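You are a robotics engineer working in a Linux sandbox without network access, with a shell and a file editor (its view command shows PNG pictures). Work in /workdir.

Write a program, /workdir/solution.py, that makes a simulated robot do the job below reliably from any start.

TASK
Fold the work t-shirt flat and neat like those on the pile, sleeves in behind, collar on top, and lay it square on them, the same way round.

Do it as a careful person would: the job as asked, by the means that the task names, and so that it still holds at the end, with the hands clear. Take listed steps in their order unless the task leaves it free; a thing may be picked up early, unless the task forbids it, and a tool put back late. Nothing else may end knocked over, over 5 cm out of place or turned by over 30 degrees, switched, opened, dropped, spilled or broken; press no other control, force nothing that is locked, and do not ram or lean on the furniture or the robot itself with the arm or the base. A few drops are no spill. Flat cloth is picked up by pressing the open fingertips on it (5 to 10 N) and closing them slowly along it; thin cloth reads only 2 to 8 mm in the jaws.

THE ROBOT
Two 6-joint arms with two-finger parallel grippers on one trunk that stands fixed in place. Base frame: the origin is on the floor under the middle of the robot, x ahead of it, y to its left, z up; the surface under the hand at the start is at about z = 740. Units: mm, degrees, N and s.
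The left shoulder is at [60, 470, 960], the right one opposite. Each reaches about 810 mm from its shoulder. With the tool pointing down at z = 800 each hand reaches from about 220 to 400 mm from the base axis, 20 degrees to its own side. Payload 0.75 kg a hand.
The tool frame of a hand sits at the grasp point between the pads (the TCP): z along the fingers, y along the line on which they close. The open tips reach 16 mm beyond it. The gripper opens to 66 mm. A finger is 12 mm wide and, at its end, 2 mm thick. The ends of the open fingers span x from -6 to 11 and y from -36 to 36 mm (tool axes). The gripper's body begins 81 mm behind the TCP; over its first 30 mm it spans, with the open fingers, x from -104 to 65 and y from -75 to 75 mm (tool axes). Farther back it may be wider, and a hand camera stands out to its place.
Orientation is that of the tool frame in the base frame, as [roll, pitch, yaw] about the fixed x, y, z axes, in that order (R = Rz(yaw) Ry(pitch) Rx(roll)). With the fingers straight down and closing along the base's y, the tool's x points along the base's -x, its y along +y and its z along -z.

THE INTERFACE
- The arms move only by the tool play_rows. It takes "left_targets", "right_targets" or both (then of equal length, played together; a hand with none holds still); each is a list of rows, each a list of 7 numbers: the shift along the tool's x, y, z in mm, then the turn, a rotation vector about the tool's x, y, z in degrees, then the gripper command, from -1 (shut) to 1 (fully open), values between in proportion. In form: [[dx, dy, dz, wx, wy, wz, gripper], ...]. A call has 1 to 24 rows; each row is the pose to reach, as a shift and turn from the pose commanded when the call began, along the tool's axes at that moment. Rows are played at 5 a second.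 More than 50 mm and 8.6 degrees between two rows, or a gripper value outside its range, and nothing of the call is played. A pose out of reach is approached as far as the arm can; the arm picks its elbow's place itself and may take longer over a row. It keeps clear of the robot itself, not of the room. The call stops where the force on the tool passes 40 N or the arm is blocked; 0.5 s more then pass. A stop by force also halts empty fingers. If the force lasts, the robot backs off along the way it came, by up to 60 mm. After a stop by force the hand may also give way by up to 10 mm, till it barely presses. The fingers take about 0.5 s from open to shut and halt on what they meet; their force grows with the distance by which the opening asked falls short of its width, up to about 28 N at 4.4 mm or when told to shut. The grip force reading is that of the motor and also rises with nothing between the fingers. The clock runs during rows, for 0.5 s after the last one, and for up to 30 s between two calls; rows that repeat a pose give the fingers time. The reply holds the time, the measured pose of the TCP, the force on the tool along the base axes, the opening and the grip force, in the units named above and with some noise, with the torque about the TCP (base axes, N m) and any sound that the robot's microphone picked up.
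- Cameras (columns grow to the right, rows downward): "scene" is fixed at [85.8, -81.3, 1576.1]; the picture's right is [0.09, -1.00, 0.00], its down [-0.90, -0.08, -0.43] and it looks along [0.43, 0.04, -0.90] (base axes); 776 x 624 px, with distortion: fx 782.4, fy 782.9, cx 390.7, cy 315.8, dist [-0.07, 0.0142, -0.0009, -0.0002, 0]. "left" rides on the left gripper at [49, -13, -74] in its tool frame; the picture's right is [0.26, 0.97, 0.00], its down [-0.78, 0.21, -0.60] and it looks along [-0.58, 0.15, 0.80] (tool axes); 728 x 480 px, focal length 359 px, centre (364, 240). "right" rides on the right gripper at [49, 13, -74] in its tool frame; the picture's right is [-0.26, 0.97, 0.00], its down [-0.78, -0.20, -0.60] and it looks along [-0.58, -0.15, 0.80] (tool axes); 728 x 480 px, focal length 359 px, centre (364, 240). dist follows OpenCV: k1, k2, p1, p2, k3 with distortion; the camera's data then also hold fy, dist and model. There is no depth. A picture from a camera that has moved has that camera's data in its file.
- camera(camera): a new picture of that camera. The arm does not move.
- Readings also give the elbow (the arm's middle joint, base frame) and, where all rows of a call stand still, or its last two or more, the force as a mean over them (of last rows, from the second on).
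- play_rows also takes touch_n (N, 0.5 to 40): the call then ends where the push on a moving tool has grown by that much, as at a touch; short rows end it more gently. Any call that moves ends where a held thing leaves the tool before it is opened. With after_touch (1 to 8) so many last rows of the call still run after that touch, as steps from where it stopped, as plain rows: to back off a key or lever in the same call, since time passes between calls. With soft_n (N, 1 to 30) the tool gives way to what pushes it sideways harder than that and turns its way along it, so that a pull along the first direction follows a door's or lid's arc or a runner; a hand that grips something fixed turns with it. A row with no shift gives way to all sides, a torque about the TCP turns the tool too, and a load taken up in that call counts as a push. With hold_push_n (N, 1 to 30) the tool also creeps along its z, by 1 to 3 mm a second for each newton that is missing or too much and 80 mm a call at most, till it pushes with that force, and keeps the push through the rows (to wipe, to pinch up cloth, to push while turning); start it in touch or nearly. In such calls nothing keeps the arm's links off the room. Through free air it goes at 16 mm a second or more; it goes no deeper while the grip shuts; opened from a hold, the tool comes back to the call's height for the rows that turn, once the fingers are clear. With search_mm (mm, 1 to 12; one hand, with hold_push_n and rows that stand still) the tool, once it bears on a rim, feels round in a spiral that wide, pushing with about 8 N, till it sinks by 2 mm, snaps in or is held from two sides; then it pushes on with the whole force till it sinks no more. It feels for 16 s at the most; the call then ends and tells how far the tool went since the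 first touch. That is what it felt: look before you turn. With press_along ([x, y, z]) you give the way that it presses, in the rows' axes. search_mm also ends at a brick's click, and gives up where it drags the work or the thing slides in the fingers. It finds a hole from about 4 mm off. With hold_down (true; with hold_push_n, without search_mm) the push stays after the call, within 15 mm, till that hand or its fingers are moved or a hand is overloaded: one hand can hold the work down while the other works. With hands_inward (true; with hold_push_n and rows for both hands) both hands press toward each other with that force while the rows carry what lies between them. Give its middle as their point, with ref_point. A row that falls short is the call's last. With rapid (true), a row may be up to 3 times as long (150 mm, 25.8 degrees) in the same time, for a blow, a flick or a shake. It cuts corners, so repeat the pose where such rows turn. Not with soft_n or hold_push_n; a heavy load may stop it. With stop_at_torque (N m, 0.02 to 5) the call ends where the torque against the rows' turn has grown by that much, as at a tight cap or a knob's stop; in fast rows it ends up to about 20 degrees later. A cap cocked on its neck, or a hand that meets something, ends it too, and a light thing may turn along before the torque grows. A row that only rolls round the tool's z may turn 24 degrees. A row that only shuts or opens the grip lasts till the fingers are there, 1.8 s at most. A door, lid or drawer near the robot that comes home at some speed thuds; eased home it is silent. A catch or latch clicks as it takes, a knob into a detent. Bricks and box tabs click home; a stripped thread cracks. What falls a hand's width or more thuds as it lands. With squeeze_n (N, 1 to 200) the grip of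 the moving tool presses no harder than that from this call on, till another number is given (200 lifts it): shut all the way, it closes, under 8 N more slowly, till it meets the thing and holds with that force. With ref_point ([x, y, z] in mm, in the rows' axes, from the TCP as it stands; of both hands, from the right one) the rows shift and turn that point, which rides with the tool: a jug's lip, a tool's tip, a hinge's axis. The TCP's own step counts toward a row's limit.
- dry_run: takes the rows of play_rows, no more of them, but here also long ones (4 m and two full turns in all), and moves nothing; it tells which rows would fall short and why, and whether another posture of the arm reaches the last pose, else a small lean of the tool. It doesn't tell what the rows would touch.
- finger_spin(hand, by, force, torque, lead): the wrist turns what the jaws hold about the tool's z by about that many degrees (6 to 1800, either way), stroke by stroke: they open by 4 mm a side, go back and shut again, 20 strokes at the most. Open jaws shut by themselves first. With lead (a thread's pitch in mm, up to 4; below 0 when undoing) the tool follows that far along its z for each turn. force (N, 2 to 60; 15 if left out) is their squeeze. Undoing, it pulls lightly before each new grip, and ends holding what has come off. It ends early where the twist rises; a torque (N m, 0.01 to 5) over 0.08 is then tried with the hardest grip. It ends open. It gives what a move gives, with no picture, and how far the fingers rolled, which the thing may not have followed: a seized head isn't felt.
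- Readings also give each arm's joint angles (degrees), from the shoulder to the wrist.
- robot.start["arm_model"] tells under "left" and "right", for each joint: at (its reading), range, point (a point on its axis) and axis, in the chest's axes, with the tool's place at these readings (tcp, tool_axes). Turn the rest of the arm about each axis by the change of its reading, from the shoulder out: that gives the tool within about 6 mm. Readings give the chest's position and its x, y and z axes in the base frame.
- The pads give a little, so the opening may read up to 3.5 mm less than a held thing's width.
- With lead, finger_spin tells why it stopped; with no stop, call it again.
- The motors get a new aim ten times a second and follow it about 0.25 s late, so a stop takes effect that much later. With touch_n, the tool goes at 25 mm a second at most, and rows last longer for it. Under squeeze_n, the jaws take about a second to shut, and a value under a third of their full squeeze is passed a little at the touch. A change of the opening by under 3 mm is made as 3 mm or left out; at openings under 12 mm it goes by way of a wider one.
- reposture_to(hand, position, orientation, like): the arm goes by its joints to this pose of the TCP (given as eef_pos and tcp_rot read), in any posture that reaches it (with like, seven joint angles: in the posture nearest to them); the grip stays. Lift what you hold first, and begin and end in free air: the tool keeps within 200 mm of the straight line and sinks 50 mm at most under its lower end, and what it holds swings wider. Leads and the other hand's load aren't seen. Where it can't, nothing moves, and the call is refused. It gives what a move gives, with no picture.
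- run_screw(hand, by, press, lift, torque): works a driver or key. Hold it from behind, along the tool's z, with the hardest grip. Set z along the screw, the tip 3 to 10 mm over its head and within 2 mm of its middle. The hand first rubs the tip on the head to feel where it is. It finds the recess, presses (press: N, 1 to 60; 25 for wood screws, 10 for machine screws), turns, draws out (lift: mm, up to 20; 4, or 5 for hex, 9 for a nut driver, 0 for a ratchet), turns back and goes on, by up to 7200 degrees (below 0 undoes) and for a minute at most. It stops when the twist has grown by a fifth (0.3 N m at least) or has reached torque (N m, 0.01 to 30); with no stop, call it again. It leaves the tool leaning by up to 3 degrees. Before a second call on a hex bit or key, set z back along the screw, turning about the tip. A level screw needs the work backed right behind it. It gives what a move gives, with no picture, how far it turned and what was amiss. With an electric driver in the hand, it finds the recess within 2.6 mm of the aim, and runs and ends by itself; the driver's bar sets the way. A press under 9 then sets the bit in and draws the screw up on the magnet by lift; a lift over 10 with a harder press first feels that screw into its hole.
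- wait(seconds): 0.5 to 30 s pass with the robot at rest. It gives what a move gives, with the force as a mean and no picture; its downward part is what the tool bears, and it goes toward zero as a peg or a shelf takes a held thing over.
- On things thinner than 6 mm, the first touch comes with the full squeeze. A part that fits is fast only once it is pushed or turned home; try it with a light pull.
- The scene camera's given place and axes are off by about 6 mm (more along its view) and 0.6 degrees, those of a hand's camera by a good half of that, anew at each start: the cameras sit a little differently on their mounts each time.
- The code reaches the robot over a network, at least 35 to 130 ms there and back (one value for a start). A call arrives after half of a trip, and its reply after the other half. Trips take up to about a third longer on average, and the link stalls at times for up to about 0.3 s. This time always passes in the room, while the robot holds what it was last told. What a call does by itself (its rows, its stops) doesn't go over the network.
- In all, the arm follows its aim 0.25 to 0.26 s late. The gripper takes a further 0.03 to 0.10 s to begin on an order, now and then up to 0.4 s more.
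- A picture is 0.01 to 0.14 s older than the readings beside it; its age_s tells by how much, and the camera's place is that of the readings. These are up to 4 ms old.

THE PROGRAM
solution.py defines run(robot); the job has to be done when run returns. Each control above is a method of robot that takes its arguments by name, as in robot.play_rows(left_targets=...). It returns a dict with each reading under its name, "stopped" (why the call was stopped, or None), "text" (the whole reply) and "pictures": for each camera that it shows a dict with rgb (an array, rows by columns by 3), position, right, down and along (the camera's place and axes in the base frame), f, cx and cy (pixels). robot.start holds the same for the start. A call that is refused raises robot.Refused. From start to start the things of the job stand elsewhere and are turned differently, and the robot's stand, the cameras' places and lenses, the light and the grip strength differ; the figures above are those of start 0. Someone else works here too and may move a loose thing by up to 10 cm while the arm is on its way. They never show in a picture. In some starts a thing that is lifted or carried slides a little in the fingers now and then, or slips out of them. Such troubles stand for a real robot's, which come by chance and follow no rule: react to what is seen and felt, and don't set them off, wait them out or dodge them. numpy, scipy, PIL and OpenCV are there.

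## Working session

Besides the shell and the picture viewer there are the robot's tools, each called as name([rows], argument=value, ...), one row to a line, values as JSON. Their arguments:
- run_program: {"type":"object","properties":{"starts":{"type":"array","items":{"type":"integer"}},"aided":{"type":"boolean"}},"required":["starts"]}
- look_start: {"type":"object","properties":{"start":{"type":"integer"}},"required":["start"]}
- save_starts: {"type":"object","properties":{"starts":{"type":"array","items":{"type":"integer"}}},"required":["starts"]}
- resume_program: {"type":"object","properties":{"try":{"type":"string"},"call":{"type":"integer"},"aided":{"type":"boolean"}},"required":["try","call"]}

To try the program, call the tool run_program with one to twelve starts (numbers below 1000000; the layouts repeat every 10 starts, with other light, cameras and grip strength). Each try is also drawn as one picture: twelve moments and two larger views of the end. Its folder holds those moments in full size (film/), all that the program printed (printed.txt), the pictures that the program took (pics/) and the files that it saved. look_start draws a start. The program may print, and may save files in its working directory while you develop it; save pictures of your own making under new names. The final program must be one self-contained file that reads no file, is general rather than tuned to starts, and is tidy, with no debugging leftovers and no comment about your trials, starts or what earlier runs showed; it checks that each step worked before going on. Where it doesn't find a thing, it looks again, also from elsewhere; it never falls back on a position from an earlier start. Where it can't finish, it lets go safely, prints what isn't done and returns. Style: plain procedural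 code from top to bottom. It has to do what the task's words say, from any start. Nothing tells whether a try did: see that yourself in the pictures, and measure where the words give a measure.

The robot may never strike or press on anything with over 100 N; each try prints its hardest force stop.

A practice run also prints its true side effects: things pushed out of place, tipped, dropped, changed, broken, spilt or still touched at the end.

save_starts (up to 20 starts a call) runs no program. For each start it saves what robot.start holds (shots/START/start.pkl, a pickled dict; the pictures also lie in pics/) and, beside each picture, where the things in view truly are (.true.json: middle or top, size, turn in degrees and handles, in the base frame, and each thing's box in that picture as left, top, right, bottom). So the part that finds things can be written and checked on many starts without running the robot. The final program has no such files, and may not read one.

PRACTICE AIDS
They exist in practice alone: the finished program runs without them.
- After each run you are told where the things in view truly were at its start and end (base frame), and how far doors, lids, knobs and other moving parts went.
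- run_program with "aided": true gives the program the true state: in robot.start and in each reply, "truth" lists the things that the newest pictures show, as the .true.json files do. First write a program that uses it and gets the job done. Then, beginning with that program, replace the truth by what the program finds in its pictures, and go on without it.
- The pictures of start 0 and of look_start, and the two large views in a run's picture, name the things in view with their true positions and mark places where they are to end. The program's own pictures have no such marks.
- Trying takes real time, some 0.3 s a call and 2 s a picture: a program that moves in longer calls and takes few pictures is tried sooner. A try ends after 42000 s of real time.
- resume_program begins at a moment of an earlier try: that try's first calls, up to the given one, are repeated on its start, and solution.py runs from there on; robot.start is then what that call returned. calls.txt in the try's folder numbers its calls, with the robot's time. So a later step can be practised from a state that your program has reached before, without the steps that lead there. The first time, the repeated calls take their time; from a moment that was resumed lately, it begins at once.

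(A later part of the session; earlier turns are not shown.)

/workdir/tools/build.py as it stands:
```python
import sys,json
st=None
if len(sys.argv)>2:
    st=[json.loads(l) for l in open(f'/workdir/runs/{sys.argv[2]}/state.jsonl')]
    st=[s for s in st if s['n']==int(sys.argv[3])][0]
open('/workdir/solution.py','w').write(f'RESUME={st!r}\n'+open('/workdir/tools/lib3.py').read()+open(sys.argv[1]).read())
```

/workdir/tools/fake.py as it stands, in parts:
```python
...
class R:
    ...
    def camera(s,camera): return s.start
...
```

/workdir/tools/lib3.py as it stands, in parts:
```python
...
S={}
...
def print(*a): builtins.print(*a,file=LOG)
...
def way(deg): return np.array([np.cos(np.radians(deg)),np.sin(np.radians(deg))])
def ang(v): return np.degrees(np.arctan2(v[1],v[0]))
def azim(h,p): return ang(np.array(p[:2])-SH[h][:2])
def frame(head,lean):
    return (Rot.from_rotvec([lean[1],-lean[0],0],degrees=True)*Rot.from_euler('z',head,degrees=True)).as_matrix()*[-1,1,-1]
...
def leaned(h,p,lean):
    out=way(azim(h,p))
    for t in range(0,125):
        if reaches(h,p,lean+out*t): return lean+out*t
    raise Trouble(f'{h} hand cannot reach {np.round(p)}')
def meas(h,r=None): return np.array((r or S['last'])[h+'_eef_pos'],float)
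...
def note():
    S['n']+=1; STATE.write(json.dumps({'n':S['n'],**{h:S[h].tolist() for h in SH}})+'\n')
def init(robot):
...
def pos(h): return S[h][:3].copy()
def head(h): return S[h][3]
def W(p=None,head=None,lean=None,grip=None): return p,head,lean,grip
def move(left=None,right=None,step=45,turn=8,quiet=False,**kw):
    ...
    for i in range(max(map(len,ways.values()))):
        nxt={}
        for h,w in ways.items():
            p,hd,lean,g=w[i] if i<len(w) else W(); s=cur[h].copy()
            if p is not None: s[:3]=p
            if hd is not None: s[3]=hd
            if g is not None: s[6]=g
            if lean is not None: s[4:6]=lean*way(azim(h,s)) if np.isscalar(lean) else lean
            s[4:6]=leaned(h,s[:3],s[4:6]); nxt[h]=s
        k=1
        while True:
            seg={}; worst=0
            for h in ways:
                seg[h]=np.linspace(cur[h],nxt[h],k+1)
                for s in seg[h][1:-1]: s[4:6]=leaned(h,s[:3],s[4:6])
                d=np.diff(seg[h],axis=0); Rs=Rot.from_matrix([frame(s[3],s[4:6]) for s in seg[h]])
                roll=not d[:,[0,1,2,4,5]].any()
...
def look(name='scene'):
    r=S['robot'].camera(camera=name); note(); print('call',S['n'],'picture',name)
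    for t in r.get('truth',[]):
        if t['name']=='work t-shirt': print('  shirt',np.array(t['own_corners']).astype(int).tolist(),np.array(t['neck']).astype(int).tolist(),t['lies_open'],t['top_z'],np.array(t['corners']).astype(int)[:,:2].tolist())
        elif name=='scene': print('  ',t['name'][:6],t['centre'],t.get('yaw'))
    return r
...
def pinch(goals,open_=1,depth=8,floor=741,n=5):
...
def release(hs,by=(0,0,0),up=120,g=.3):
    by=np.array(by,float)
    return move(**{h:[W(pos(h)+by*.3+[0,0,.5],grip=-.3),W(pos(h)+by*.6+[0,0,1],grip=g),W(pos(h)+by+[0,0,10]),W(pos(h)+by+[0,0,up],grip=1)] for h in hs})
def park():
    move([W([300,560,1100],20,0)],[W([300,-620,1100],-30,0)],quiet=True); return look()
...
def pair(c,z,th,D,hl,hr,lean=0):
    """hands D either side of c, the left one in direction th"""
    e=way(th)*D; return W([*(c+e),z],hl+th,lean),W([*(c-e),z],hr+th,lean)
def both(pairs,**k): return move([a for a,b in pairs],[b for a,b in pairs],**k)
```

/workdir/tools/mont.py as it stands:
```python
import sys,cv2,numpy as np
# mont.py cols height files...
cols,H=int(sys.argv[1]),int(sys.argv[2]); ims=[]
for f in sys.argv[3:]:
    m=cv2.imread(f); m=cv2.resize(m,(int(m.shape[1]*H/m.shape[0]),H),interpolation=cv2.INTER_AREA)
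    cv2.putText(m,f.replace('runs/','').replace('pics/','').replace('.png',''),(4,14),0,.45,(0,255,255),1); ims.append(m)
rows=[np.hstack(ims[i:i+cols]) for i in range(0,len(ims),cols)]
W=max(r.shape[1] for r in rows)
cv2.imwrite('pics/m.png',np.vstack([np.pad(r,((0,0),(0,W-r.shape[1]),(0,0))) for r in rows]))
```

View /workdir/start0/pics/000_scene.png

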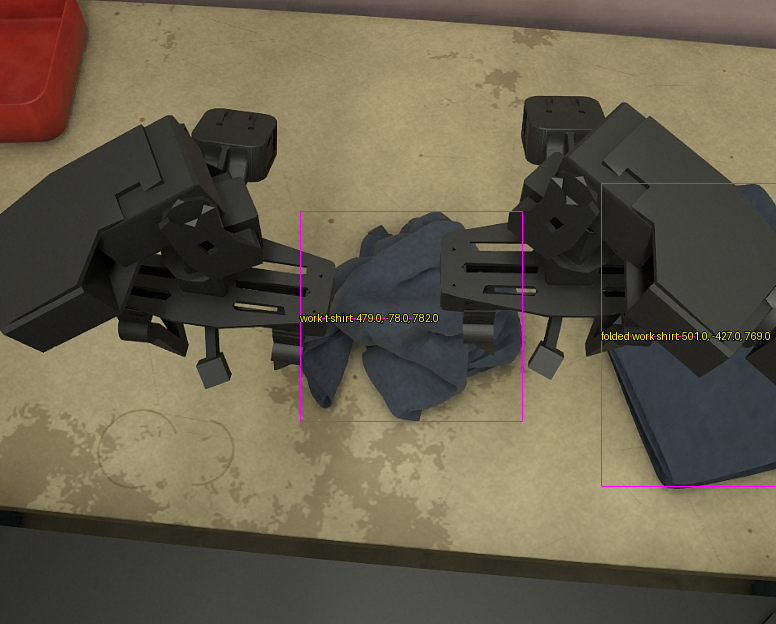

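```bash
cd /workdir; cat runs/033_start0/log.txt; ls runs/033_start0 runs/033_start0/pics runs/033_start0/film; cat shots/0/pics/*scene*.true.json | head -80; cat runs/025_start0/log.txt
```

```text
pinch left [565  20] -10 [32. -6.]
pinch right [296  20] 0 [0. 0.]
#25 t102.5 l [557  21 746 -10  32  -6] err [ 4 -7 18] F [-5  6  8] w 6.9 14.7
#25 t102.5 r [296  20 749   0   0   0] err [ 5  8 13] F [0 1 9] w 7.0 17.8
#26 t103.5 l [557  21 806 -10  32  -6] err [ -3   1 -14] F [ 9 -9 -3] w 6.7 13.6
#26 t103.5 r [296  20 809   0   0   0] err [  0  -2 -15] F [ 0  0 -3] w 6.4 16.7
call 27 picture scene
  shirt [[272, 15, 776], [368, 349, 742], [361, 316, 754], [343, -58, 743]] [228, 116, 742] 0.43 804.0 [[567, -3], [572, 396], [297, 370], [220, 42]]
#28 t108.3 l [ 520  140 1270   80   42  -30] err [  6   1 -12] F [ 9 -7  5] w 6.4 13.3
#28 t108.3 r [ 520 -140 1270   90   42   30] err [-3  2 -1] F [-6 -2 -5] w 6.2 16.0
call 29 picture scene
  shirt [[534, -152, 1249], [582, -67, 824], [524, -112, 788], [562, -42, 1094]] [570, -177, 1141] 0.09 1279.0 [[609, -188], [539, 153], [461, 135], [504, -177]]
#30 t113.9 l [540 140 785  80   0   0] err [-6 -5  1] F [-9  6  1] w 6.3 12.8
#30 t113.9 r [ 540 -140  785   90    0    0] err [-4  4  2] F [-9 -6  1] w 6.2 15.7
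call 31 picture scene
  shirt [[540, -161, 770], [519, -48, 741], [508, -87, 749], [412, -51, 750]] [434, -205, 742] 0.26 798.0 [[561, 137], [332, 164], [325, -221], [512, -214]]
   folded [501.0, -427.0, 769.0] -69.0
   folded [505.0, -438.0, 749.0] -71.0
#32 t121.0 l [540 140 905  80   1  -1] err [ -8  -1 -15] F [-1 -1 -2] w 65.8 0.1
#32 t121.0 r [ 540 -140  905   90    1    1] err [ -5   0 -14] F [ 0  0 -3] w 65.9 0.1
call 34 picture scene
  shirt [[550, -159, 759], [519, -48, 741], [508, -87, 749], [411, -51, 749]] [430, -206, 742] 0.27 797.0 [[565, -173], [562, 138], [331, 163], [324, -221]]
   folded [501.0, -427.0, 769.0] -69.0
   folded [505.0, -438.0, 749.0] -71.0
runs/033_start0:
calls.txt
film
film.png
log.txt
pics
printed.txt
solution.py
state.jsonl

runs/033_start0/film:
00_89s.png
01_89s.png
02_89s.png
03_102s.png
04_103s.png
05_108s.png
06_108s.png
07_114s.png
08_121s.png
09_125s.png
10_125s.png
11_125s.png

runs/033_start0/pics:
039_scene.json
039_scene.png
044_scene.json
044_scene.png
046_scene.json
046_scene.png
048_scene.json
048_scene.png
052_scene.json
052_scene.png
{"time_s": 0.0, "things": [{"name": "work t-shirt", "centre": [479.0, -78.0, 782.0], "corners": [[609.0, -79.0, 751.0], [416.0, 59.0, 748.0], [353.0, 16.0, 747.0], [441.0, -204.0, 763.0]], "top_z": 869.0, "own_corners": [[448.0, -24.0, 742.0], [388.0, -80.0, 741.0], [519.0, -139.0, 741.0], [373.0, 32.0, 741.0]], "lies_open": 0.13, "neck": [506.0, -73.0, 748.0], "box": [300, 211, 522, 421]}, {"name": "folded work shirt", "centre": [501.0, -427.0, 769.0], "size": [286.0, 372.0, 20.0], "yaw": -69.0, "tilt": 0, "foot_top_z": [760.0, 779.0], "box": [601, 183, 787, 486]}]}#19 t80.5 l cmd [ 612.  340. 1046.] err [ 1.4 -2.  -1.8] rot [-1.2  0.7 -0.2] F [-11.1, 2.1, -4.9] w 4.1 27.8 j [13, 40, 0,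 33, 1, 94, -77] 
#19 t80.5 r cmd [ 612.  -55. 1046.] err [ 2.6  1.1 -7.4] rot [-0.2  0.3 -0.1] F [2.9, 0.9, -0.1] w 2.2 21.1 j [37, 45, 0, 36, 0, 54, -53] 
#20 t83.3 l cmd [305. 340. 775.] err [ 2.6 -3.1  4.7] rot [-1.2 -0.5  0. ] F [1.1, 0.7, 1.5] w 3.9 28.2 j [28, 13, 0, 136, 2, 29, -64] 
#20 t83.3 r cmd [305. -55. 775.] err [4.1 4.  4.9] rot [ 0.3 -0.4  0.2] F [-0.1, 0.9, 0.6] w 2.2 21.0 j [59, 40, 0, 84, 0, 55, -31] 
#21 t85.3 l cmd [305. 340. 895.] err [-3.7  2.2 -4.9] rot [-0.6  0.8  0.2] F [0.3, -0.2, -2.5] w 65.8 0.1 j [27, -6, 0, 131, 1, 55, -63] 
#21 t85.3 r cmd [305. -55. 895.] err [  0.9  -2.4 -11.9] rot [-1.4  0.5  0.1] F [0.4, -0.9, -2.5] w 65.9 0.0 j [59, 31, 0, 80, 0, 71, -31] 
#22 t88.7 l cmd [ 300.  560. 1100.] err [-4.8  0.2 -7.1] rot [-1.6  0.1 -0.5] F [-2.7, -1.9, -3.9] w 65.8 0.0 j [-22, -20, 0, 104, 2, 96, -2] 
#22 t88.7 r cmd [ 350. -450. 1000.] err [-3.4  3.  -6.4] rot [0.7 1.1 0.5] F [-0.7, 0.1, -2.2] w 65.9 0.0 j [4, -11, 0, 115, 1, 77, -1] 
call 23 picture scene
TRUTH scene [[274, 1, 741], [371, 363, 741], [362, 341, 756], [337, -61, 744]] [230, 152, 742] 0.47 778.0 [[571, -31], [575, 425], [299, 398], [303, -61]]
```

```bash
cd /workdir; cat runs/028_start0/log.txt | cut -c1-200 | head -40; ls runs/028_start0/film; python3 tools/mont.py 2 520 runs/033_start0/film/03_102s.png runs/033_start0/film/06_108s.png runs/033_start0/film/07_114s.png runs/033_start0/film/08_121s.png
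```

```text
pile [ 501. -427.] 21
push [ 55.2  154.     0.    -1.     0.34  -0.94  75.  ] (np.float64(43.386669458087326), np.int64(542), 3) -> [ 545. -487.] 12
pile [ 512. -475.] 6
TEXT ['right hand out of reach, approached as far as the arm can: row 9 (row 9: joint 6 at its end (1 is at the shoulder); short by 11.0 mm and 4.0 degrees)']
STOP None ['right hand out of reach, approached as far as the arm can: row 9 (row 9: joint 6 at its end (1 is at the shoulder); short by 11.0 mm and 4.0 degrees)']
00_89s.png
01_89s.png
02_89s.png
03_89s.png
04_89s.png
05_89s.png
06_96s.png
07_96s.png
08_96s.png
09_96s.png
10_99s.png
11_99s.png
```

View /workdir/pics/m.png

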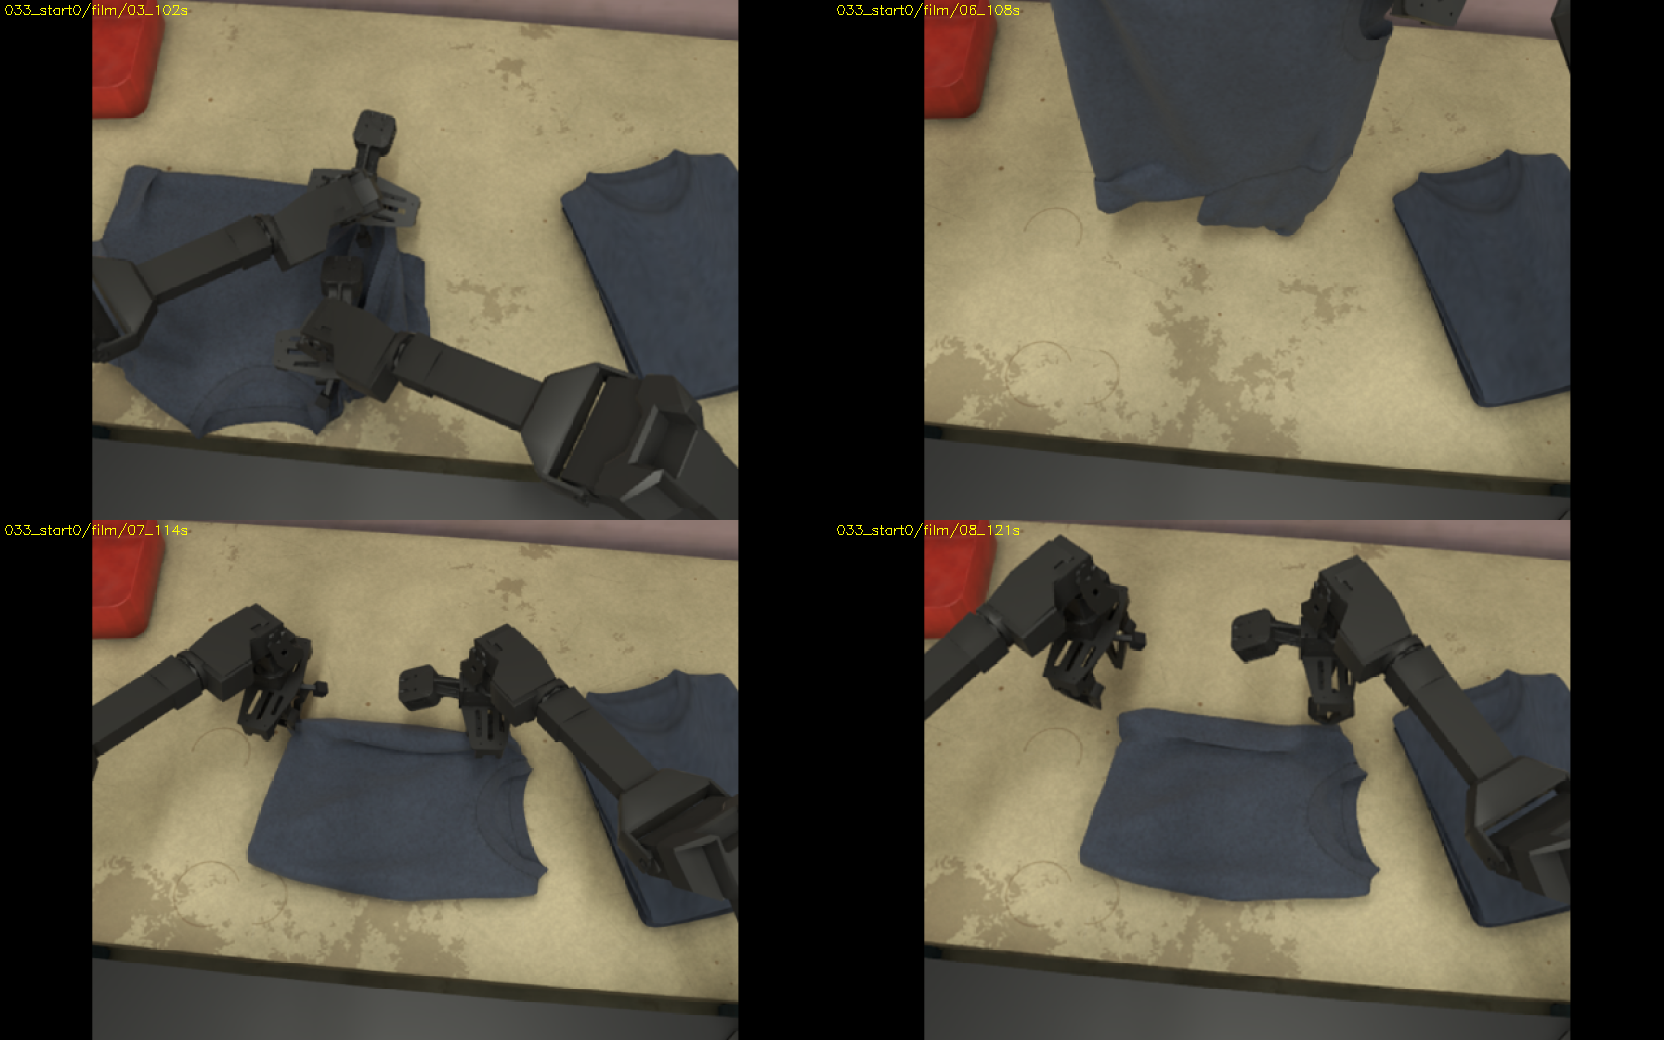

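```bash
cd /workdir
cat > tools/push3.py <<'E'

HALF=np.array([186.,143.]); GYR=170.
def world(pose,r):
    c,s=np.cos(pose[...,2]),np.sin(pose[...,2])
    return np.stack([pose[...,0]+c*r[...,0]-s*r[...,1],pose[...,1]+s*r[...,0]+c*r[...,1]],-1)
def slabs():
    r=S['robot'].camera(camera='scene'); note()
    T=sorted([t for t in r['truth'] if t['name'].startswith('folded')],key=lambda t:t['centre'][2])
    return [np.array([*t['centre'][:2],np.radians(t['yaw']+90)]) for t in T]
def shove(h,pts,n,lean=25,z=750):
    """the shut fingertips run along pts, leading in direction n"""
    az=azim(h,pts[0]); hd=az+(ang(n)-az+90)%180-90; L=np.array(n)*lean; off=-16*frame(hd,L)[:,2]
    q=lambda p,z:np.array([*p,z])+off
    move(**{h:[W(q(pts[0],900),hd,L,-1),W(q(pts[0],775),lean=L),W(q(pts[0],z),lean=L)]},quiet=True)
    r=move(**{h:[W(q(p,z),lean=L) for p in pts[1:]]+[W()]},step=25)
    tip=meas(h)-off; back=pts[-1]-30*np.array(n)
    move(**{h:[W(q(back,z+3),lean=L),W(q(back-20*np.array(n),900),lean=L)]},quiet=True)
    return tip
E
cat > exp.py <<'E'
def run(robot):
    init(robot)
    move([W([300,560,1100],20,0)],[W([300,-620,1100],-30,0)],quiet=True)
    T=slabs(); print('slabs',[[*p[:2],round(np.degrees(p[2]))] for p in T])
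    for sg,off,dev,s in ((-1,0,0,60),(1,100,0,60),(1,-60,0,60),(-1,140,0,80),(-1,-70,0,50),(1,0,25,60),(-1,60,-25,60),(1,140,0,100),(-1,0,0,80)):
        pose=T[0]; r=np.array([off,sg*143.]); n=world(np.array([0,0,pose[2]]),np.array([0,-sg])); f=way(ang(n)+dev)
        p=world(pose,r)
        try: tip=shove('right',[p-35*n,p,p+f*s],n)
        except Trouble as e: print(e); move(right=[W(pos('right')+[0,0,150])]); tip=np.zeros(3)
        move(right=[W([300,-620,1100],-30,0)],quiet=True)
        T=slabs(); print('PUSH',json.dumps({'r':r.tolist(),'dev':dev,'s':s,'before':pose.tolist(),'tip':tip.tolist(),'after':[t.tolist() for t in T]}))
        print('slabs',[[*p[:2],round(np.degrees(p[2]))] for p in T])
E
cat tools/push3.py exp.py > /tmp/e.py; python3 tools/build.py /tmp/e.py
```

```text
(no output)
```

run_program(starts=[8], aided=true)

```text
start 8: the program ran to its end; ended at 95 s after 47 calls; force stops 0; side effects: ts pile was pushed out of place; picture: runs/034_start8/film.png
truly, at the start (base frame, mm): work t-shirt middle [394.0, -4.0, 782.0], its own corners (two of the hem, then the upper outer ends) [[388.0, 59.0, 742.0], [310.0, 31.0, 741.0], [407.0, -75.0, 741.0], [340.0, 140.0, 741.0]], the middle of its top edge [421.0, -9.0, 748.0], 13% lying open; folded work shirt middle [411.0, -416.0, 769.0], turned -78.0 degrees; folded work shirt middle [416.0, -417.0, 749.0], turned -81.0 degrees
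truly, at the end (base frame, mm): work t-shirt middle [396.0, -22.0, 777.0], its own corners (two of the hem, then the upper outer ends) [[384.0, 57.0, 742.0], [308.0, 23.0, 741.0], [407.0, -75.0, 741.0], [343.0, 140.0, 741.0]], the middle of its top edge [421.0, -10.0, 747.0], 14% lying open; folded work shirt middle [398.0, -344.0, 769.0], turned -75.0 degrees; folded work shirt middle [400.0, -339.0, 749.0], turned -77.0 degrees
```

```bash
cd /workdir; cat runs/034_start8/log.txt | cut -c1-330
```

```text
slabs [[np.float64(416.0), np.float64(-417.0), 9], [np.float64(411.0), np.float64(-416.0), 12]]
#4 t7.6 r [ 430 -506  765  -81   -4   25] err [ 1  4 -7] F [ 5 -3 -3] w 0.0 25.5
PUSH {"r": [0.0, -143.0], "dev": 0, "s": 60, "before": [416.0, -417.0, 0.15707963267948966], "tip": [429.7422070129338, -495.321357925698, 743.0990754074136], "after": [[404.0, -350.0, 0.19198621771937624], [400.0, -347.0, 0.24434609527920614]]}
slabs [[np.float64(404.0), np.float64(-350.0), 11], [np.float64(400.0), np.float64(-347.0), 14]]
#9 t18.0 r [ 485 -243  765  101    5  -25] err [-1  6 -6] F [ 5  5 -1] w 0.0 25.0
PUSH {"r": [100.0, 143.0], "dev": 0, "s": 60, "before": [404.0, -350.0, 0.19198621771937624], "tip": [484.9902298552084, -243.8376571831371, 744.1990754074136], "after": [[410.0, -387.0, -0.03490658503988659], [402.0, -384.0, 0.0]]}
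slabs [[np.float64(410.0), np.float64(-387.0), -2], [np.float64(402.0), np.float64(-384.0), 0]]
#14 t29.9 r [ 353 -295  765   88   -1  -25] err [-1  6 -3] F [ 3  6 -3] w 0.0 25.3
PUSH {"r": [-60.0, 143.0], "dev": 0, "s": 60, "before": [410.0, -387.0, -0.03490658503988659], "tip": [352.06401336588743, -296.25777302583055, 746.9990754074136], "after": [[411.0, -425.0, 0.13962634015954636], [405.0, -430.0, 0.17453292519943295]]}
slabs [[np.float64(411.0), np.float64(-425.0), 8], [np.float64(405.0), np.float64(-430.0), 10]]
#19 t40.2 r [ 559 -475  765  -82   -3   25] err [-1 -2 -8] F [ 7 -3 -2] w 0.0 25.0
PUSH {"r": [140.0, -143.0], "dev": 0, "s": 80, "before": [411.0, -425.0, 0.13962634015954636], "tip": [557.558926495859, -470.1039140820979, 741.8990754074135], "after": [[396.0, -396.0, 0.5061454830783556], [393.0, -388.0, 0.5235987755982988]]}
slabs [[np.float64(396.0), np.float64(-396.0), 29], [np.float64(393.0), np.float64(-388.0), 30]]
#24 t48.1 r [ 383 -517  765  -61  -12   22] err [ 11 -12   0] F [ 13 -11  -4] w 0.0 24.7
PUSH {"r": [-70.0, -143.0], "dev": 0, "s": 50, "before": [396.0, -396.0, 0.5061454830783556], "tip": [391.1217696162612, -523.0859158349534, 750.3990754074135], "after": [[388.0, -370.0, 0.47123889803846897], [389.0, -365.0, 0.5061454830783556]]}
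slabs [[np.float64(388.0), np.float64(-370.0), 27], [np.float64(389.0), np.float64(-365.0), 29]]
#29 t58.3 r [ 367 -274  765  117   11  -22] err [-2  3 -2] F [ 1  3 -2] w 0.0 25.5
PUSH {"r": [0.0, 143.0], "dev": 25, "s": 60, "before": [388.0, -370.0, 0.47123889803846897], "tip": [368.2698348135475, -276.22489005523374, 748.3990754074135], "after": [[412.0, -420.0, 0.4014257279586958], [412.0, -414.0, 0.4363323129985824]]}
slabs [[np.float64(412.0), np.float64(-420.0), 23], [np.float64(412.0), np.float64(-414.0), 25]]
#34 t68.8 r [ 528 -474  765  -67  -10   23] err [-1 -2 -7] F [ 9 -4 -1] w 0.0 25.7
PUSH {"r": [60.0, -143.0], "dev": -25, "s": 60, "before": [412.0, -420.0, 0.4014257279586958], "tip": [523.8579182347181, -470.07564542256085, 742.8990754074135], "after": [[394.0, -383.0, 0.5759586531581288], [397.0, -380.0, 0.6108652381980153]]}
slabs [[np.float64(394.0), np.float64(-383.0), 33], [np.float64(397.0), np.float64(-380.0), 35]]
#39 t80.1 r [ 484 -265  765  123   14  -21] err [-2  5 -6] F [ 2  3 -3] w 0.0 25.2
PUSH {"r": [140.0, 143.0], "dev": 0, "s": 100, "before": [394.0, -383.0, 0.5759586531581288], "tip": [486.28279043606693, -265.8709999615709, 743.9990754074136], "after": [[417.0, -421.0, 0.17453292519943295], [414.0, -428.0, 0.20943951023931956]]}
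slabs [[np.float64(417.0), np.float64(-421.0), 10], [np.float64(414.0), np.float64(-428.0), 12]]
#44 t91.2 r [ 429 -490  765  -80   -4   25] err [ 0  1 -4] F [ 5 -2 -3] w 0.0 24.8
PUSH {"r": [0.0, -143.0], "dev": 0, "s": 80, "before": [417.0, -421.0, 0.17453292519943295], "tip": [428.1258097439994, -482.1408361483715, 745.6990754074136], "after": [[400.0, -339.0, 0.22689280275926285], [398.0, -344.0, 0.2617993877991494]]}
slabs [[np.float64(400.0), np.float64(-339.0), 13], [np.float64(398.0), np.float64(-344.0), 15]]
```

```bash
cd /workdir
python3 - <<'E'
s=open('tools/lib3.py').read()
s=s.replace("s[4:6]=leaned(h,s[:3],s[4:6]); nxt[h]=s","s[3]=np.clip(s[3],azim(h,s)-171,azim(h,s)+171); s[4:6]=leaned(h,s[:3],s[4:6]); nxt[h]=s")
open('tools/lib3.py','w').write(s)
E
cat > tools/push3.py <<'E'

HALF=np.array([186.,143.]); GYR=122.
def turned(a,r):
    c,s=np.cos(a),np.sin(a)
    return np.stack([c*r[...,0]-s*r[...,1],s*r[...,0]+c*r[...,1]],-1)
def world(pose,r): return pose[...,:2]+turned(pose[...,2],np.asarray(r,float))
def slabs():
    r=S['robot'].camera(camera='scene'); note()
    T=sorted([t for t in r['truth'] if t['name'].startswith('folded')],key=lambda t:t['centre'][2])
    return [np.array([*t['centre'][:2],np.radians(t['yaw']+90)]) for t in T]
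def push_set():
    out=[]
    for ax in (0,1):
        for sg in (-1,1):
            for off in (-.7,-.45,-.2,0,.2,.45,.7):
                for dev in (-.25,0,.25):
                    r=np.zeros(2); r[ax]=sg*HALF[ax]; r[1-ax]=off*HALF[1-ax]
                    n=np.zeros(2); n[ax]=-sg
                    for s in (10,20,35,55,80,110,145): out.append([*r,*n,*turned(dev,n),s])
    return np.array(out)
def slide(pose,A,frac=1.):
    s=A[...,6]*frac; w=(A[...,0]*A[...,5]-A[...,1]*A[...,4])/GYR**2*s+1e-9
    d=turned(w/2,A[...,4:6])*(s*np.sinc(w/2/np.pi))[...,None]
    return np.concatenate([world(pose,d),(pose[...,2]+w)[...,None]],-1)
def plan_push(pose,goal,ymax):
    A=push_set(); A=A[np.abs(slide(np.zeros(3),A)[:,2])<.8]
    beam=np.array([pose]); first=np.array([-1]); spent=np.zeros(1); best=(1e9,None)
    corners=HALF*[[1,1],[1,-1],[-1,1],[-1,-1]]; xmin=min(200,world(pose,corners)[:,0].min()-3); ymax=max(ymax,world(pose,corners)[:,1].max()+3)
    for depth in range(5):
        P=beam[:,None]; ok=True
        for fr in (0,.5,1):
            Q=slide(P,A[None],fr); n=turned(Q[...,2],A[None,:,2:4]); tip=world(Q,A[None,:,:2])-(35*n if fr==0 else 0)
            d=np.linalg.norm(tip-91*n-SH['right'][:2],axis=-1)
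            ok=ok&(tip[...,0]-110*np.maximum(n[...,0],0)-70*np.abs(n[...,1])>190)&(tip[...,0]>235)&(d<585)&(d>200)
            if fr:
                for k in corners:
                    q=world(Q,k); ok=ok&(q[...,0]>xmin)&(q[...,1]<ymax)
        err=np.hypot(np.linalg.norm(Q[...,:2]-goal[:2],axis=-1),200*(Q[...,2]-goal[2]))
        cost=spent[:,None]+8+A[None,:,6]*.03; tot=np.where(ok,err+cost,1e9)
        idx=np.argsort(tot,axis=None)[:20000]; i,j=np.unravel_index(idx,tot.shape)
        _,k=np.unique(np.round(Q[i,j]/[14,14,.07]),axis=0,return_index=True); k=np.sort(k)[:200]; i,j=i[k],j[k]
        beam=Q[i,j]; first=j if depth==0 else first[i]; spent=cost[i,j]
        if tot[i[0],j[0]]<best[0]: best=(tot[i[0],j[0]],first[0],depth+1)
    return A[best[1]],best
def do_push(pose,a,h='right',z=751):
    Q=[slide(pose,a,f) for f in np.linspace(0,1,5)]; N=[turned(q[2],a[2:4]) for q in Q]; P=[world(q,a[:2]) for q in Q]
    az=azim(h,P[2]); hd=az+(ang(N[2])-az+180)%360-180
    if abs(hd-az)>135: hd-=180*np.sign(hd-az)
    q=lambda p,z,n:W(np.array([*p,z])-16*frame(hd,25*n)[:,2],hd,25*n,-1)
    s=P[0]-35*N[0]; e=P[-1]+6*N[-1]
    move(**{h:[W([*(s-40*N[0]),960],hd,0,-1),q(s,800,N[0]),q(s,z,N[0])]},quiet=True)
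    move(**{h:[q(p,z,n) for p,n in zip(P[:-1]+[e,e],N+N[-1:])]+[q(e-35*N[-1],z+3,N[-1])]},step=25,quiet=True)
    move(**{h:[q(e-55*N[-1],900,N[-1])]},quiet=True)
    return Q[-1]
def bring(goal,ymax,tol=14):
    for i in range(8):
        T=slabs(); pose=T[0]; print('pile',[(np.round(p[:2]).tolist(),round(np.degrees(p[2]))) for p in T])
        if np.hypot(np.linalg.norm(pose[:2]-goal[:2]),200*(pose[2]-goal[2]))<tol: break
        a,b=plan_push(pose,goal,ymax); e=do_push(pose,a); print('push',np.round(a,2),b[2],'->',np.round(e[:2]),round(np.degrees(e[2])))
    return T[-1]
E
cat > /tmp/t.py <<'E'
RESUME=None
exec(open('/workdir/tools/lib3.py').read()); exec(open('/workdir/tools/push3.py').read())
import builtins
H=[(501,-427,-69),(399,-268,-80),(399,-308,-74),(491,-438,-102),(452,-245,-80),(386,-465,-87),(403,-433,-98),(405,-367,-103),(411,-416,-78),(455,-424,-100)]
work=np.array([450,-305,np.radians(-50)])
for x,y,w in H:
    home=np.array([x,y,np.radians(w+90)])
    for a,b,ym in ((home,work,-55),(work,home,0)):
        p=a; t=time.time(); out=[]
        for i in range(8):
            if np.hypot(np.linalg.norm(p[:2]-b[:2]),200*(p[2]-b[2]))<14: break
            A,_=plan_push(p,b,ym); p=slide(p,A); out.append((A[:2].astype(int).tolist(),int(A[6])))
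        builtins.print(len(out),np.round(p-b,2),round(time.time()-t,1),out)
E
cd /tmp; python3 t.py
```

```text
6 [ 0.29 -1.73  0.01] 2.3 [([0, -143], 35), ([186, 28], 35), ([130, 143], 55), ([-37, -143], 145), ([186, -28], 20), ([186, -100], 10)]
3 [ 1.95 -0.14 -0.  ] 1.1 [([-186, -100], 80), ([-37, 143], 35), ([-130, 143], 35)]
3 [-5.56  1.75 -0.01] 1.1 [([37, 143], 145), ([0, -143], 110), ([186, -100], 10)]
4 [ 8.49 -3.67 -0.01] 1.5 [([186, 64], 80), ([-186, -100], 20), ([-83, 143], 35), ([83, -143], 20)]
3 [-2.66  2.51  0.  ] 1.1 [([37, 143], 110), ([-37, -143], 110), ([186, -100], 10)]
6 [12.93 -5.03  0.  ] 2.2 [([-186, -100], 55), ([-130, 143], 55), ([37, -143], 110), ([0, 143], 10), ([0, -143], 10), ([0, 143], 10)]
4 [ 3.28  3.13 -0.03] 1.4 [([186, 64], 35), ([0, 143], 35), ([-37, -143], 145), ([186, -100], 35)]
3 [4.03 2.73 0.03] 1.1 [([-186, -100], 55), ([-130, 143], 55), ([37, 143], 35)]
3 [ 6.72 -6.57  0.04] 1.1 [([83, 143], 110), ([83, 143], 35), ([0, -143], 80)]
3 [-0.42  0.65  0.03] 1.1 [([186, 64], 55), ([-186, -100], 55), ([83, -143], 55)]
4 [ 3.09 -0.01 -0.01] 1.5 [([-186, 100], 35), ([0, -143], 35), ([-37, -143], 110), ([186, -100], 20)]
4 [12.2   4.03 -0.02] 1.5 [([37, 143], 55), ([-186, -100], 80), ([-37, 143], 110), ([0, -143], 55)]
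3 [ 0.83 -0.43 -0.01] 1.1 [([-130, -143], 55), ([0, -143], 80), ([186, -64], 10)]
3 [ 1.39 -7.83  0.01] 1.1 [([-186, -100], 55), ([186, 64], 110), ([0, 143], 110)]
3 [ 6.08 -0.65  0.04] 1.1 [([37, 143], 35), ([-186, -64], 20), ([-37, -143], 110)]
4 [7.33 9.94 0.01] 1.5 [([-186, -100], 55), ([186, 64], 80), ([37, 143], 35), ([-37, -143], 10)]
4 [ 0.46  1.74 -0.  ] 1.5 [([37, 143], 55), ([-37, -143], 20), ([-37, -143], 145), ([186, -64], 10)]
3 [ 4.2   3.97 -0.01] 1.1 [([-186, -100], 55), ([186, 64], 80), ([-37, 143], 80)]
3 [-8.9  -0.22 -0.02] 1.1 [([-37, 143], 35), ([-37, -143], 145), ([186, -100], 20)]
3 [-2.77 -5.48 -0.  ] 1.1 [([-186, -100], 55), ([37, 143], 55), ([-130, 143], 35)]
```

```bash
cd /workdir; sed -i 's/tot=np.where(ok,err+cost,1e9)/tot=np.where(ok,np.maximum(err,.3*err+8)+cost,1e9)/; s/cost=spent\[:,None\]+8+/cost=spent[:,None]+12+/; s/tol=14/tol=22/' tools/push3.py
cat > exp.py <<'E'
def run(robot):
    init(robot)
    pose=bring(np.array([450,-305,np.radians(-50)]),-60); print('pose',pose)
    pinch({'left':((565,14),-20),'right':((290,14),0)})
    b=pos('left'); a=pos('right'); hl=head('left'); hr=head('right'); D=(565-290)/2+6
    move([W(b+[0,0,60])],[W(a+[0,0,60])]); look()
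    th=np.degrees(pose[2])+180
    both([pair(np.array(c),z,t,D,hl,hr) for t,c,z in ((0,(440,80),1000),(20,(450,100),1200),(55,(480,60),1290),(90,(500,-50),1300),(th,world(pose,[-20,70]),1300))]); look()
E
cat tools/push3.py exp.py > /tmp/e.py; python3 tools/build.py /tmp/e.py 025_start0 23
```

```text
(no output)
```

resume_program(try="025_start0", call=23, aided=true)

```text
start 0: the program ran to its end; ended at 189 s after 42 calls; force stops 0; side effects: ts pile was pushed out of place; ts tee is still touched; picture: runs/035_start0/film.png
truly, at the start (base frame, mm): work t-shirt middle [479.0, -78.0, 782.0], its own corners (two of the hem, then the upper outer ends) [[448.0, -24.0, 742.0], [388.0, -80.0, 741.0], [519.0, -139.0, 741.0], [373.0, 32.0, 741.0]], the middle of its top edge [506.0, -73.0, 748.0], 13% lying open; folded work shirt middle [501.0, -427.0, 769.0], turned -69.0 degrees
truly, at the end (base frame, mm): work t-shirt middle [510.0, -263.0, 1111.0], its own corners (two of the hem, then the upper outer ends) [[632.0, -339.0, 1297.0], [581.0, -267.0, 855.0], [570.0, -340.0, 823.0], [548.0, -248.0, 1136.0]], the middle of its top edge [666.0, -375.0, 1180.0], 9% lying open
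```

```bash
cd /workdir; cat runs/035_start0/log.txt | cut -c1-330
```

```text
pile [([505.0, -438.0], 19), ([501.0, -427.0], 21)]
push [ -83.7  -143.      0.      1.     -0.25    0.97   55.  ] 2 -> [ 485. -387.] -6
pile [([499.0, -381.0], -5), ([494.0, -370.0], -2)]
push [186.    64.35  -1.     0.    -0.97  -0.25  35.  ] 2 -> [ 465. -387.] -3
pile [([469.0, -383.0], -3), ([453.0, -375.0], 0)]
push [ 37.2  143.     0.    -1.    -0.25  -0.97  80.  ] 3 -> [ 445. -459.] -3
pile [([458.0, -457.0], -14), ([444.0, -454.0], -11)]
push [-130.2   143.      0.     -1.     -0.25   -0.97   35.  ] 3 -> [ 448. -490.] 8
pile [([456.0, -488.0], 4), ([440.0, -495.0], 8)]
push [  37.2  -143.      0.      1.     -0.25    0.97   55.  ] 3 -> [ 439. -436.] 4
pile [([446.0, -430.0], 15), ([432.0, -432.0], 18)]
push [130.2  143.     0.    -1.    -0.25  -0.97  55.  ] 3 -> [ 437. -484.] -4
pile [([449.0, -463.0], 0), ([431.0, -474.0], -1)]
push [ -37.2  -143.      0.      1.     -0.25    0.97  145.  ] 3 -> [ 463. -322.] -40
pile [([482.0, -318.0], -37), ([472.0, -317.0], -40)]
push [186.   -28.6   -1.     0.    -0.97  -0.25  20.  ] 2 -> [ 464. -309.] -43
pose [ 472.        -317.          -0.6981317]
pinch left [565  14] -20 [ 28. -10.]
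pinch right [290  14] 0 [0. 0.]
#60 t179.6 l [557  17 747 -20  28 -10] err [  3 -11  18] F [ 0 -2 11] w 6.0 10.0
#60 t179.6 r [290  14 749   0   0   0] err [ 4  6 13] F [-2 -4  9] w 7.1 10.9
#61 t181.1 l [557  17 807 -20  28 -10] err [ -6   0 -19] F [ 2 -2 -3] w 4.5 28.5
#61 t181.1 r [290  14 809   0   0   0] err [  0  -4 -14] F [ 0  0 -3] w 6.6 9.7
call 62 picture scene
  shirt [[276, 7, 776], [361, 349, 741], [354, 321, 756], [348, -59, 744]] [225, 118, 742] 0.44 801.0 [[576, 6], [559, 406], [286, 371], [352, -82]]
   folded [443.0, -296.0, 769.0] -136.0
   folded [450.0, -299.0, 749.0] -133.0
#63 t186.6 l [ 478   43 1300   78   47  -50] err [  5  -1 -13] F [ 7 -7  6] w 4.3 27.9
#63 t186.6 r [ 522 -223 1300  100   45   24] err [ 1 -1 -1] F [-6 -4 -8] w 6.4 8.9
#64 t189.1 l [ 392 -158 1300  109   47  -89] err [ 8  4 -6] F [-3  9 -6] w 4.3 28.0
#64 t189.1 r [ 612 -343 1300  140   57   13] err [-1  8 -3] F [1 3 4] w 6.4 8.8
call 65 picture scene
  shirt [[632, -339, 1297], [580, -269, 855], [570, -339, 823], [548, -248, 1136]] [666, -376, 1180] 0.09 1317.0 [[696, -379], [395, -152], [347, -228], [665, -391]]
```

View /workdir/runs/035_start0/film.png

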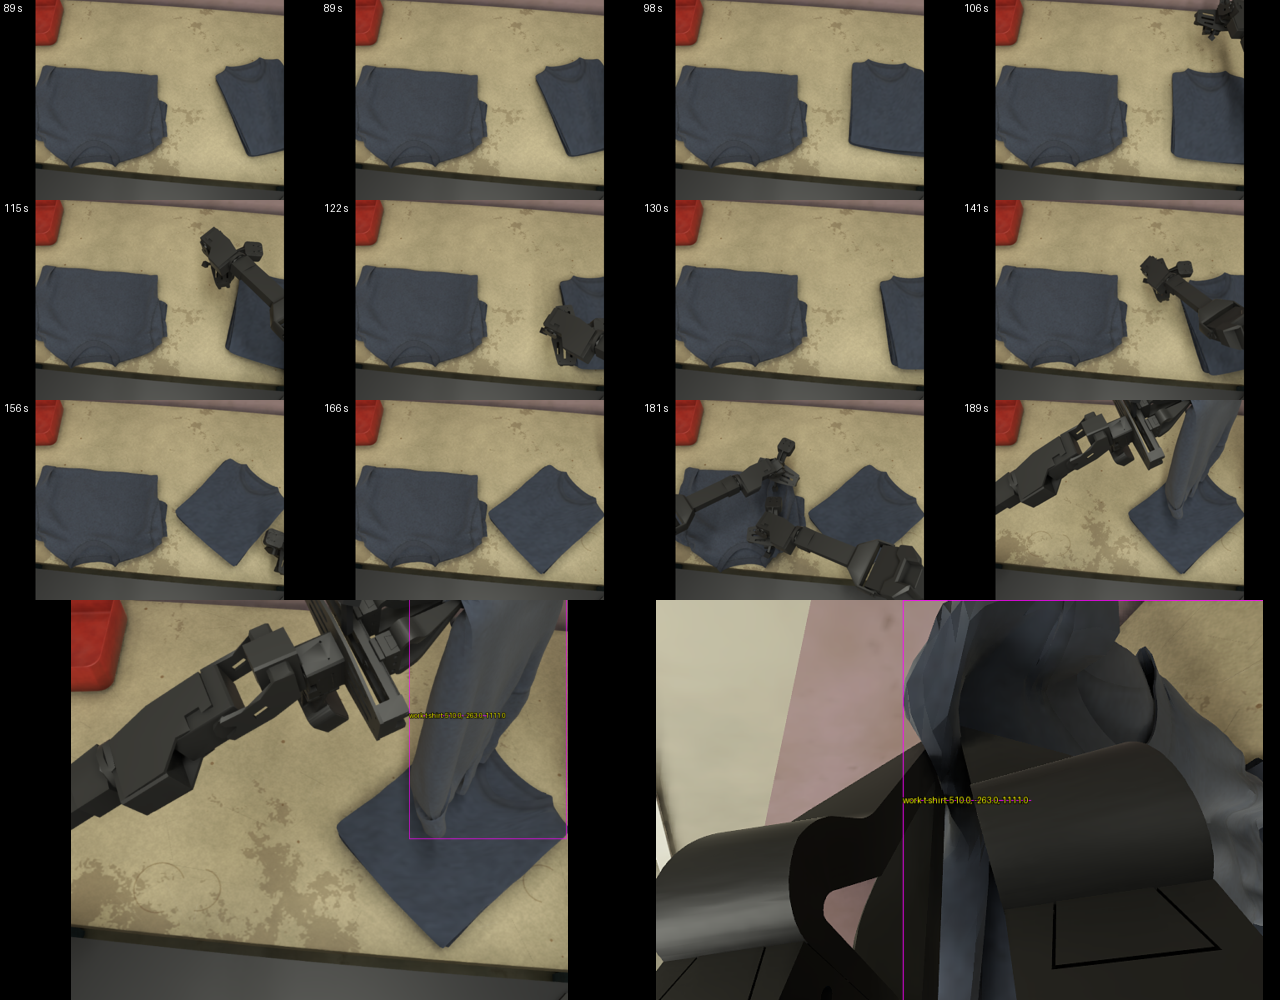

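```bash
cd /workdir; cat > exp.py <<'E'
def report(pose):
    r=S['robot'].camera(camera='scene'); note()
    for t in r['truth']:
        if t['name']=='work t-shirt':
            loc=lambda P:np.round(turned(-pose[2],np.array(P)[...,:2]-pose[:2])).astype(int).tolist()
            print('call',S['n'],'corners',loc(t['corners']),'neck',loc(t['neck']),t['neck'][2],'own',loc(t['own_corners']),'top',t['top_z'])
        else: print(t['centre'],t['yaw']+90)
def run(robot):
    init(robot)
    pose=np.array([443,-296,np.radians(-46)]); th=134; hl=-20; hr=0; D=143.5
    both([pair(world(pose,[-22,v]),790+H,th,D,hl,hr) for v,H in ((50,450),(-60,350),(-125,290),(-125,275),(-40,240),(40,185),(90,115),(118,40),(118,18))]); report(pose)
    release(['left','right']); park(); report(pose)
E
cat tools/push3.py exp.py > /tmp/e.py; python3 tools/build.py /tmp/e.py 035_start0 65
```

```text
(no output)
```

resume_program(try="035_start0", call=65, aided=true)

```text
start 0: the program ran to its end; ended at 211 s after 6 calls; force stops 0; side effects: ts pile was pushed out of place; picture: runs/036_start0/film.png
truly, at the start (base frame, mm): work t-shirt middle [479.0, -78.0, 782.0], its own corners (two of the hem, then the upper outer ends) [[448.0, -24.0, 742.0], [388.0, -80.0, 741.0], [519.0, -139.0, 741.0], [373.0, 32.0, 741.0]], the middle of its top edge [506.0, -73.0, 748.0], 13% lying open; folded work shirt middle [501.0, -427.0, 769.0], turned -69.0 degrees
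truly, at the end (base frame, mm): work t-shirt middle [447.0, -268.0, 795.0], its own corners (two of the hem, then the upper outer ends) [[625.0, -307.0, 792.0], [526.0, -255.0, 780.0], [540.0, -316.0, 787.0], [482.0, -279.0, 792.0]], the middle of its top edge [570.0, -419.0, 781.0], 27% lying open
```

```bash
cd /workdir; cat runs/036_start0/log.txt | cut -c1-330
```

```text
#66 t194.4 l [413 -95 808 113  11 -18] err [ 1 -3  4] F [-5  7  1] w 4.2 27.8
#66 t194.4 r [ 612 -301  808  134    0    0] err [-3  0  2] F [-7 -3  1] w 6.4 8.7
call 67 corners [[164, 117], [-162, 136], [-178, -94], [179, -103]] neck [176, 7] 781.0 own [[134, 118], [28, 88], [82, 56], [15, 40]] top 840.0
[450.0, -299.0, 749.0] -43.0
[443.0, -296.0, 769.0] -46.0
#68 t205.8 l [413 -95 928 113  14 -23] err [  1  -1 -12] F [ 5 -7 -1] w 65.9 0.0
#68 t205.8 r [ 612 -301  928  134    2    1] err [ -3   0 -19] F [ 0  0 -4] w 65.5 0.1
call 70 picture scene
  shirt [[625, -307, 792], [526, -255, 780], [540, -316, 787], [482, -279, 792]] [570, -419, 781] 0.27 840.0 [[645, -327], [428, -83], [252, -233], [492, -496]]
call 71 corners [[163, 124], [-164, 137], [-178, -94], [178, -104]] neck [177, 6] 781.0 own [[134, 123], [28, 88], [82, 56], [15, 40]] top 840.0
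```

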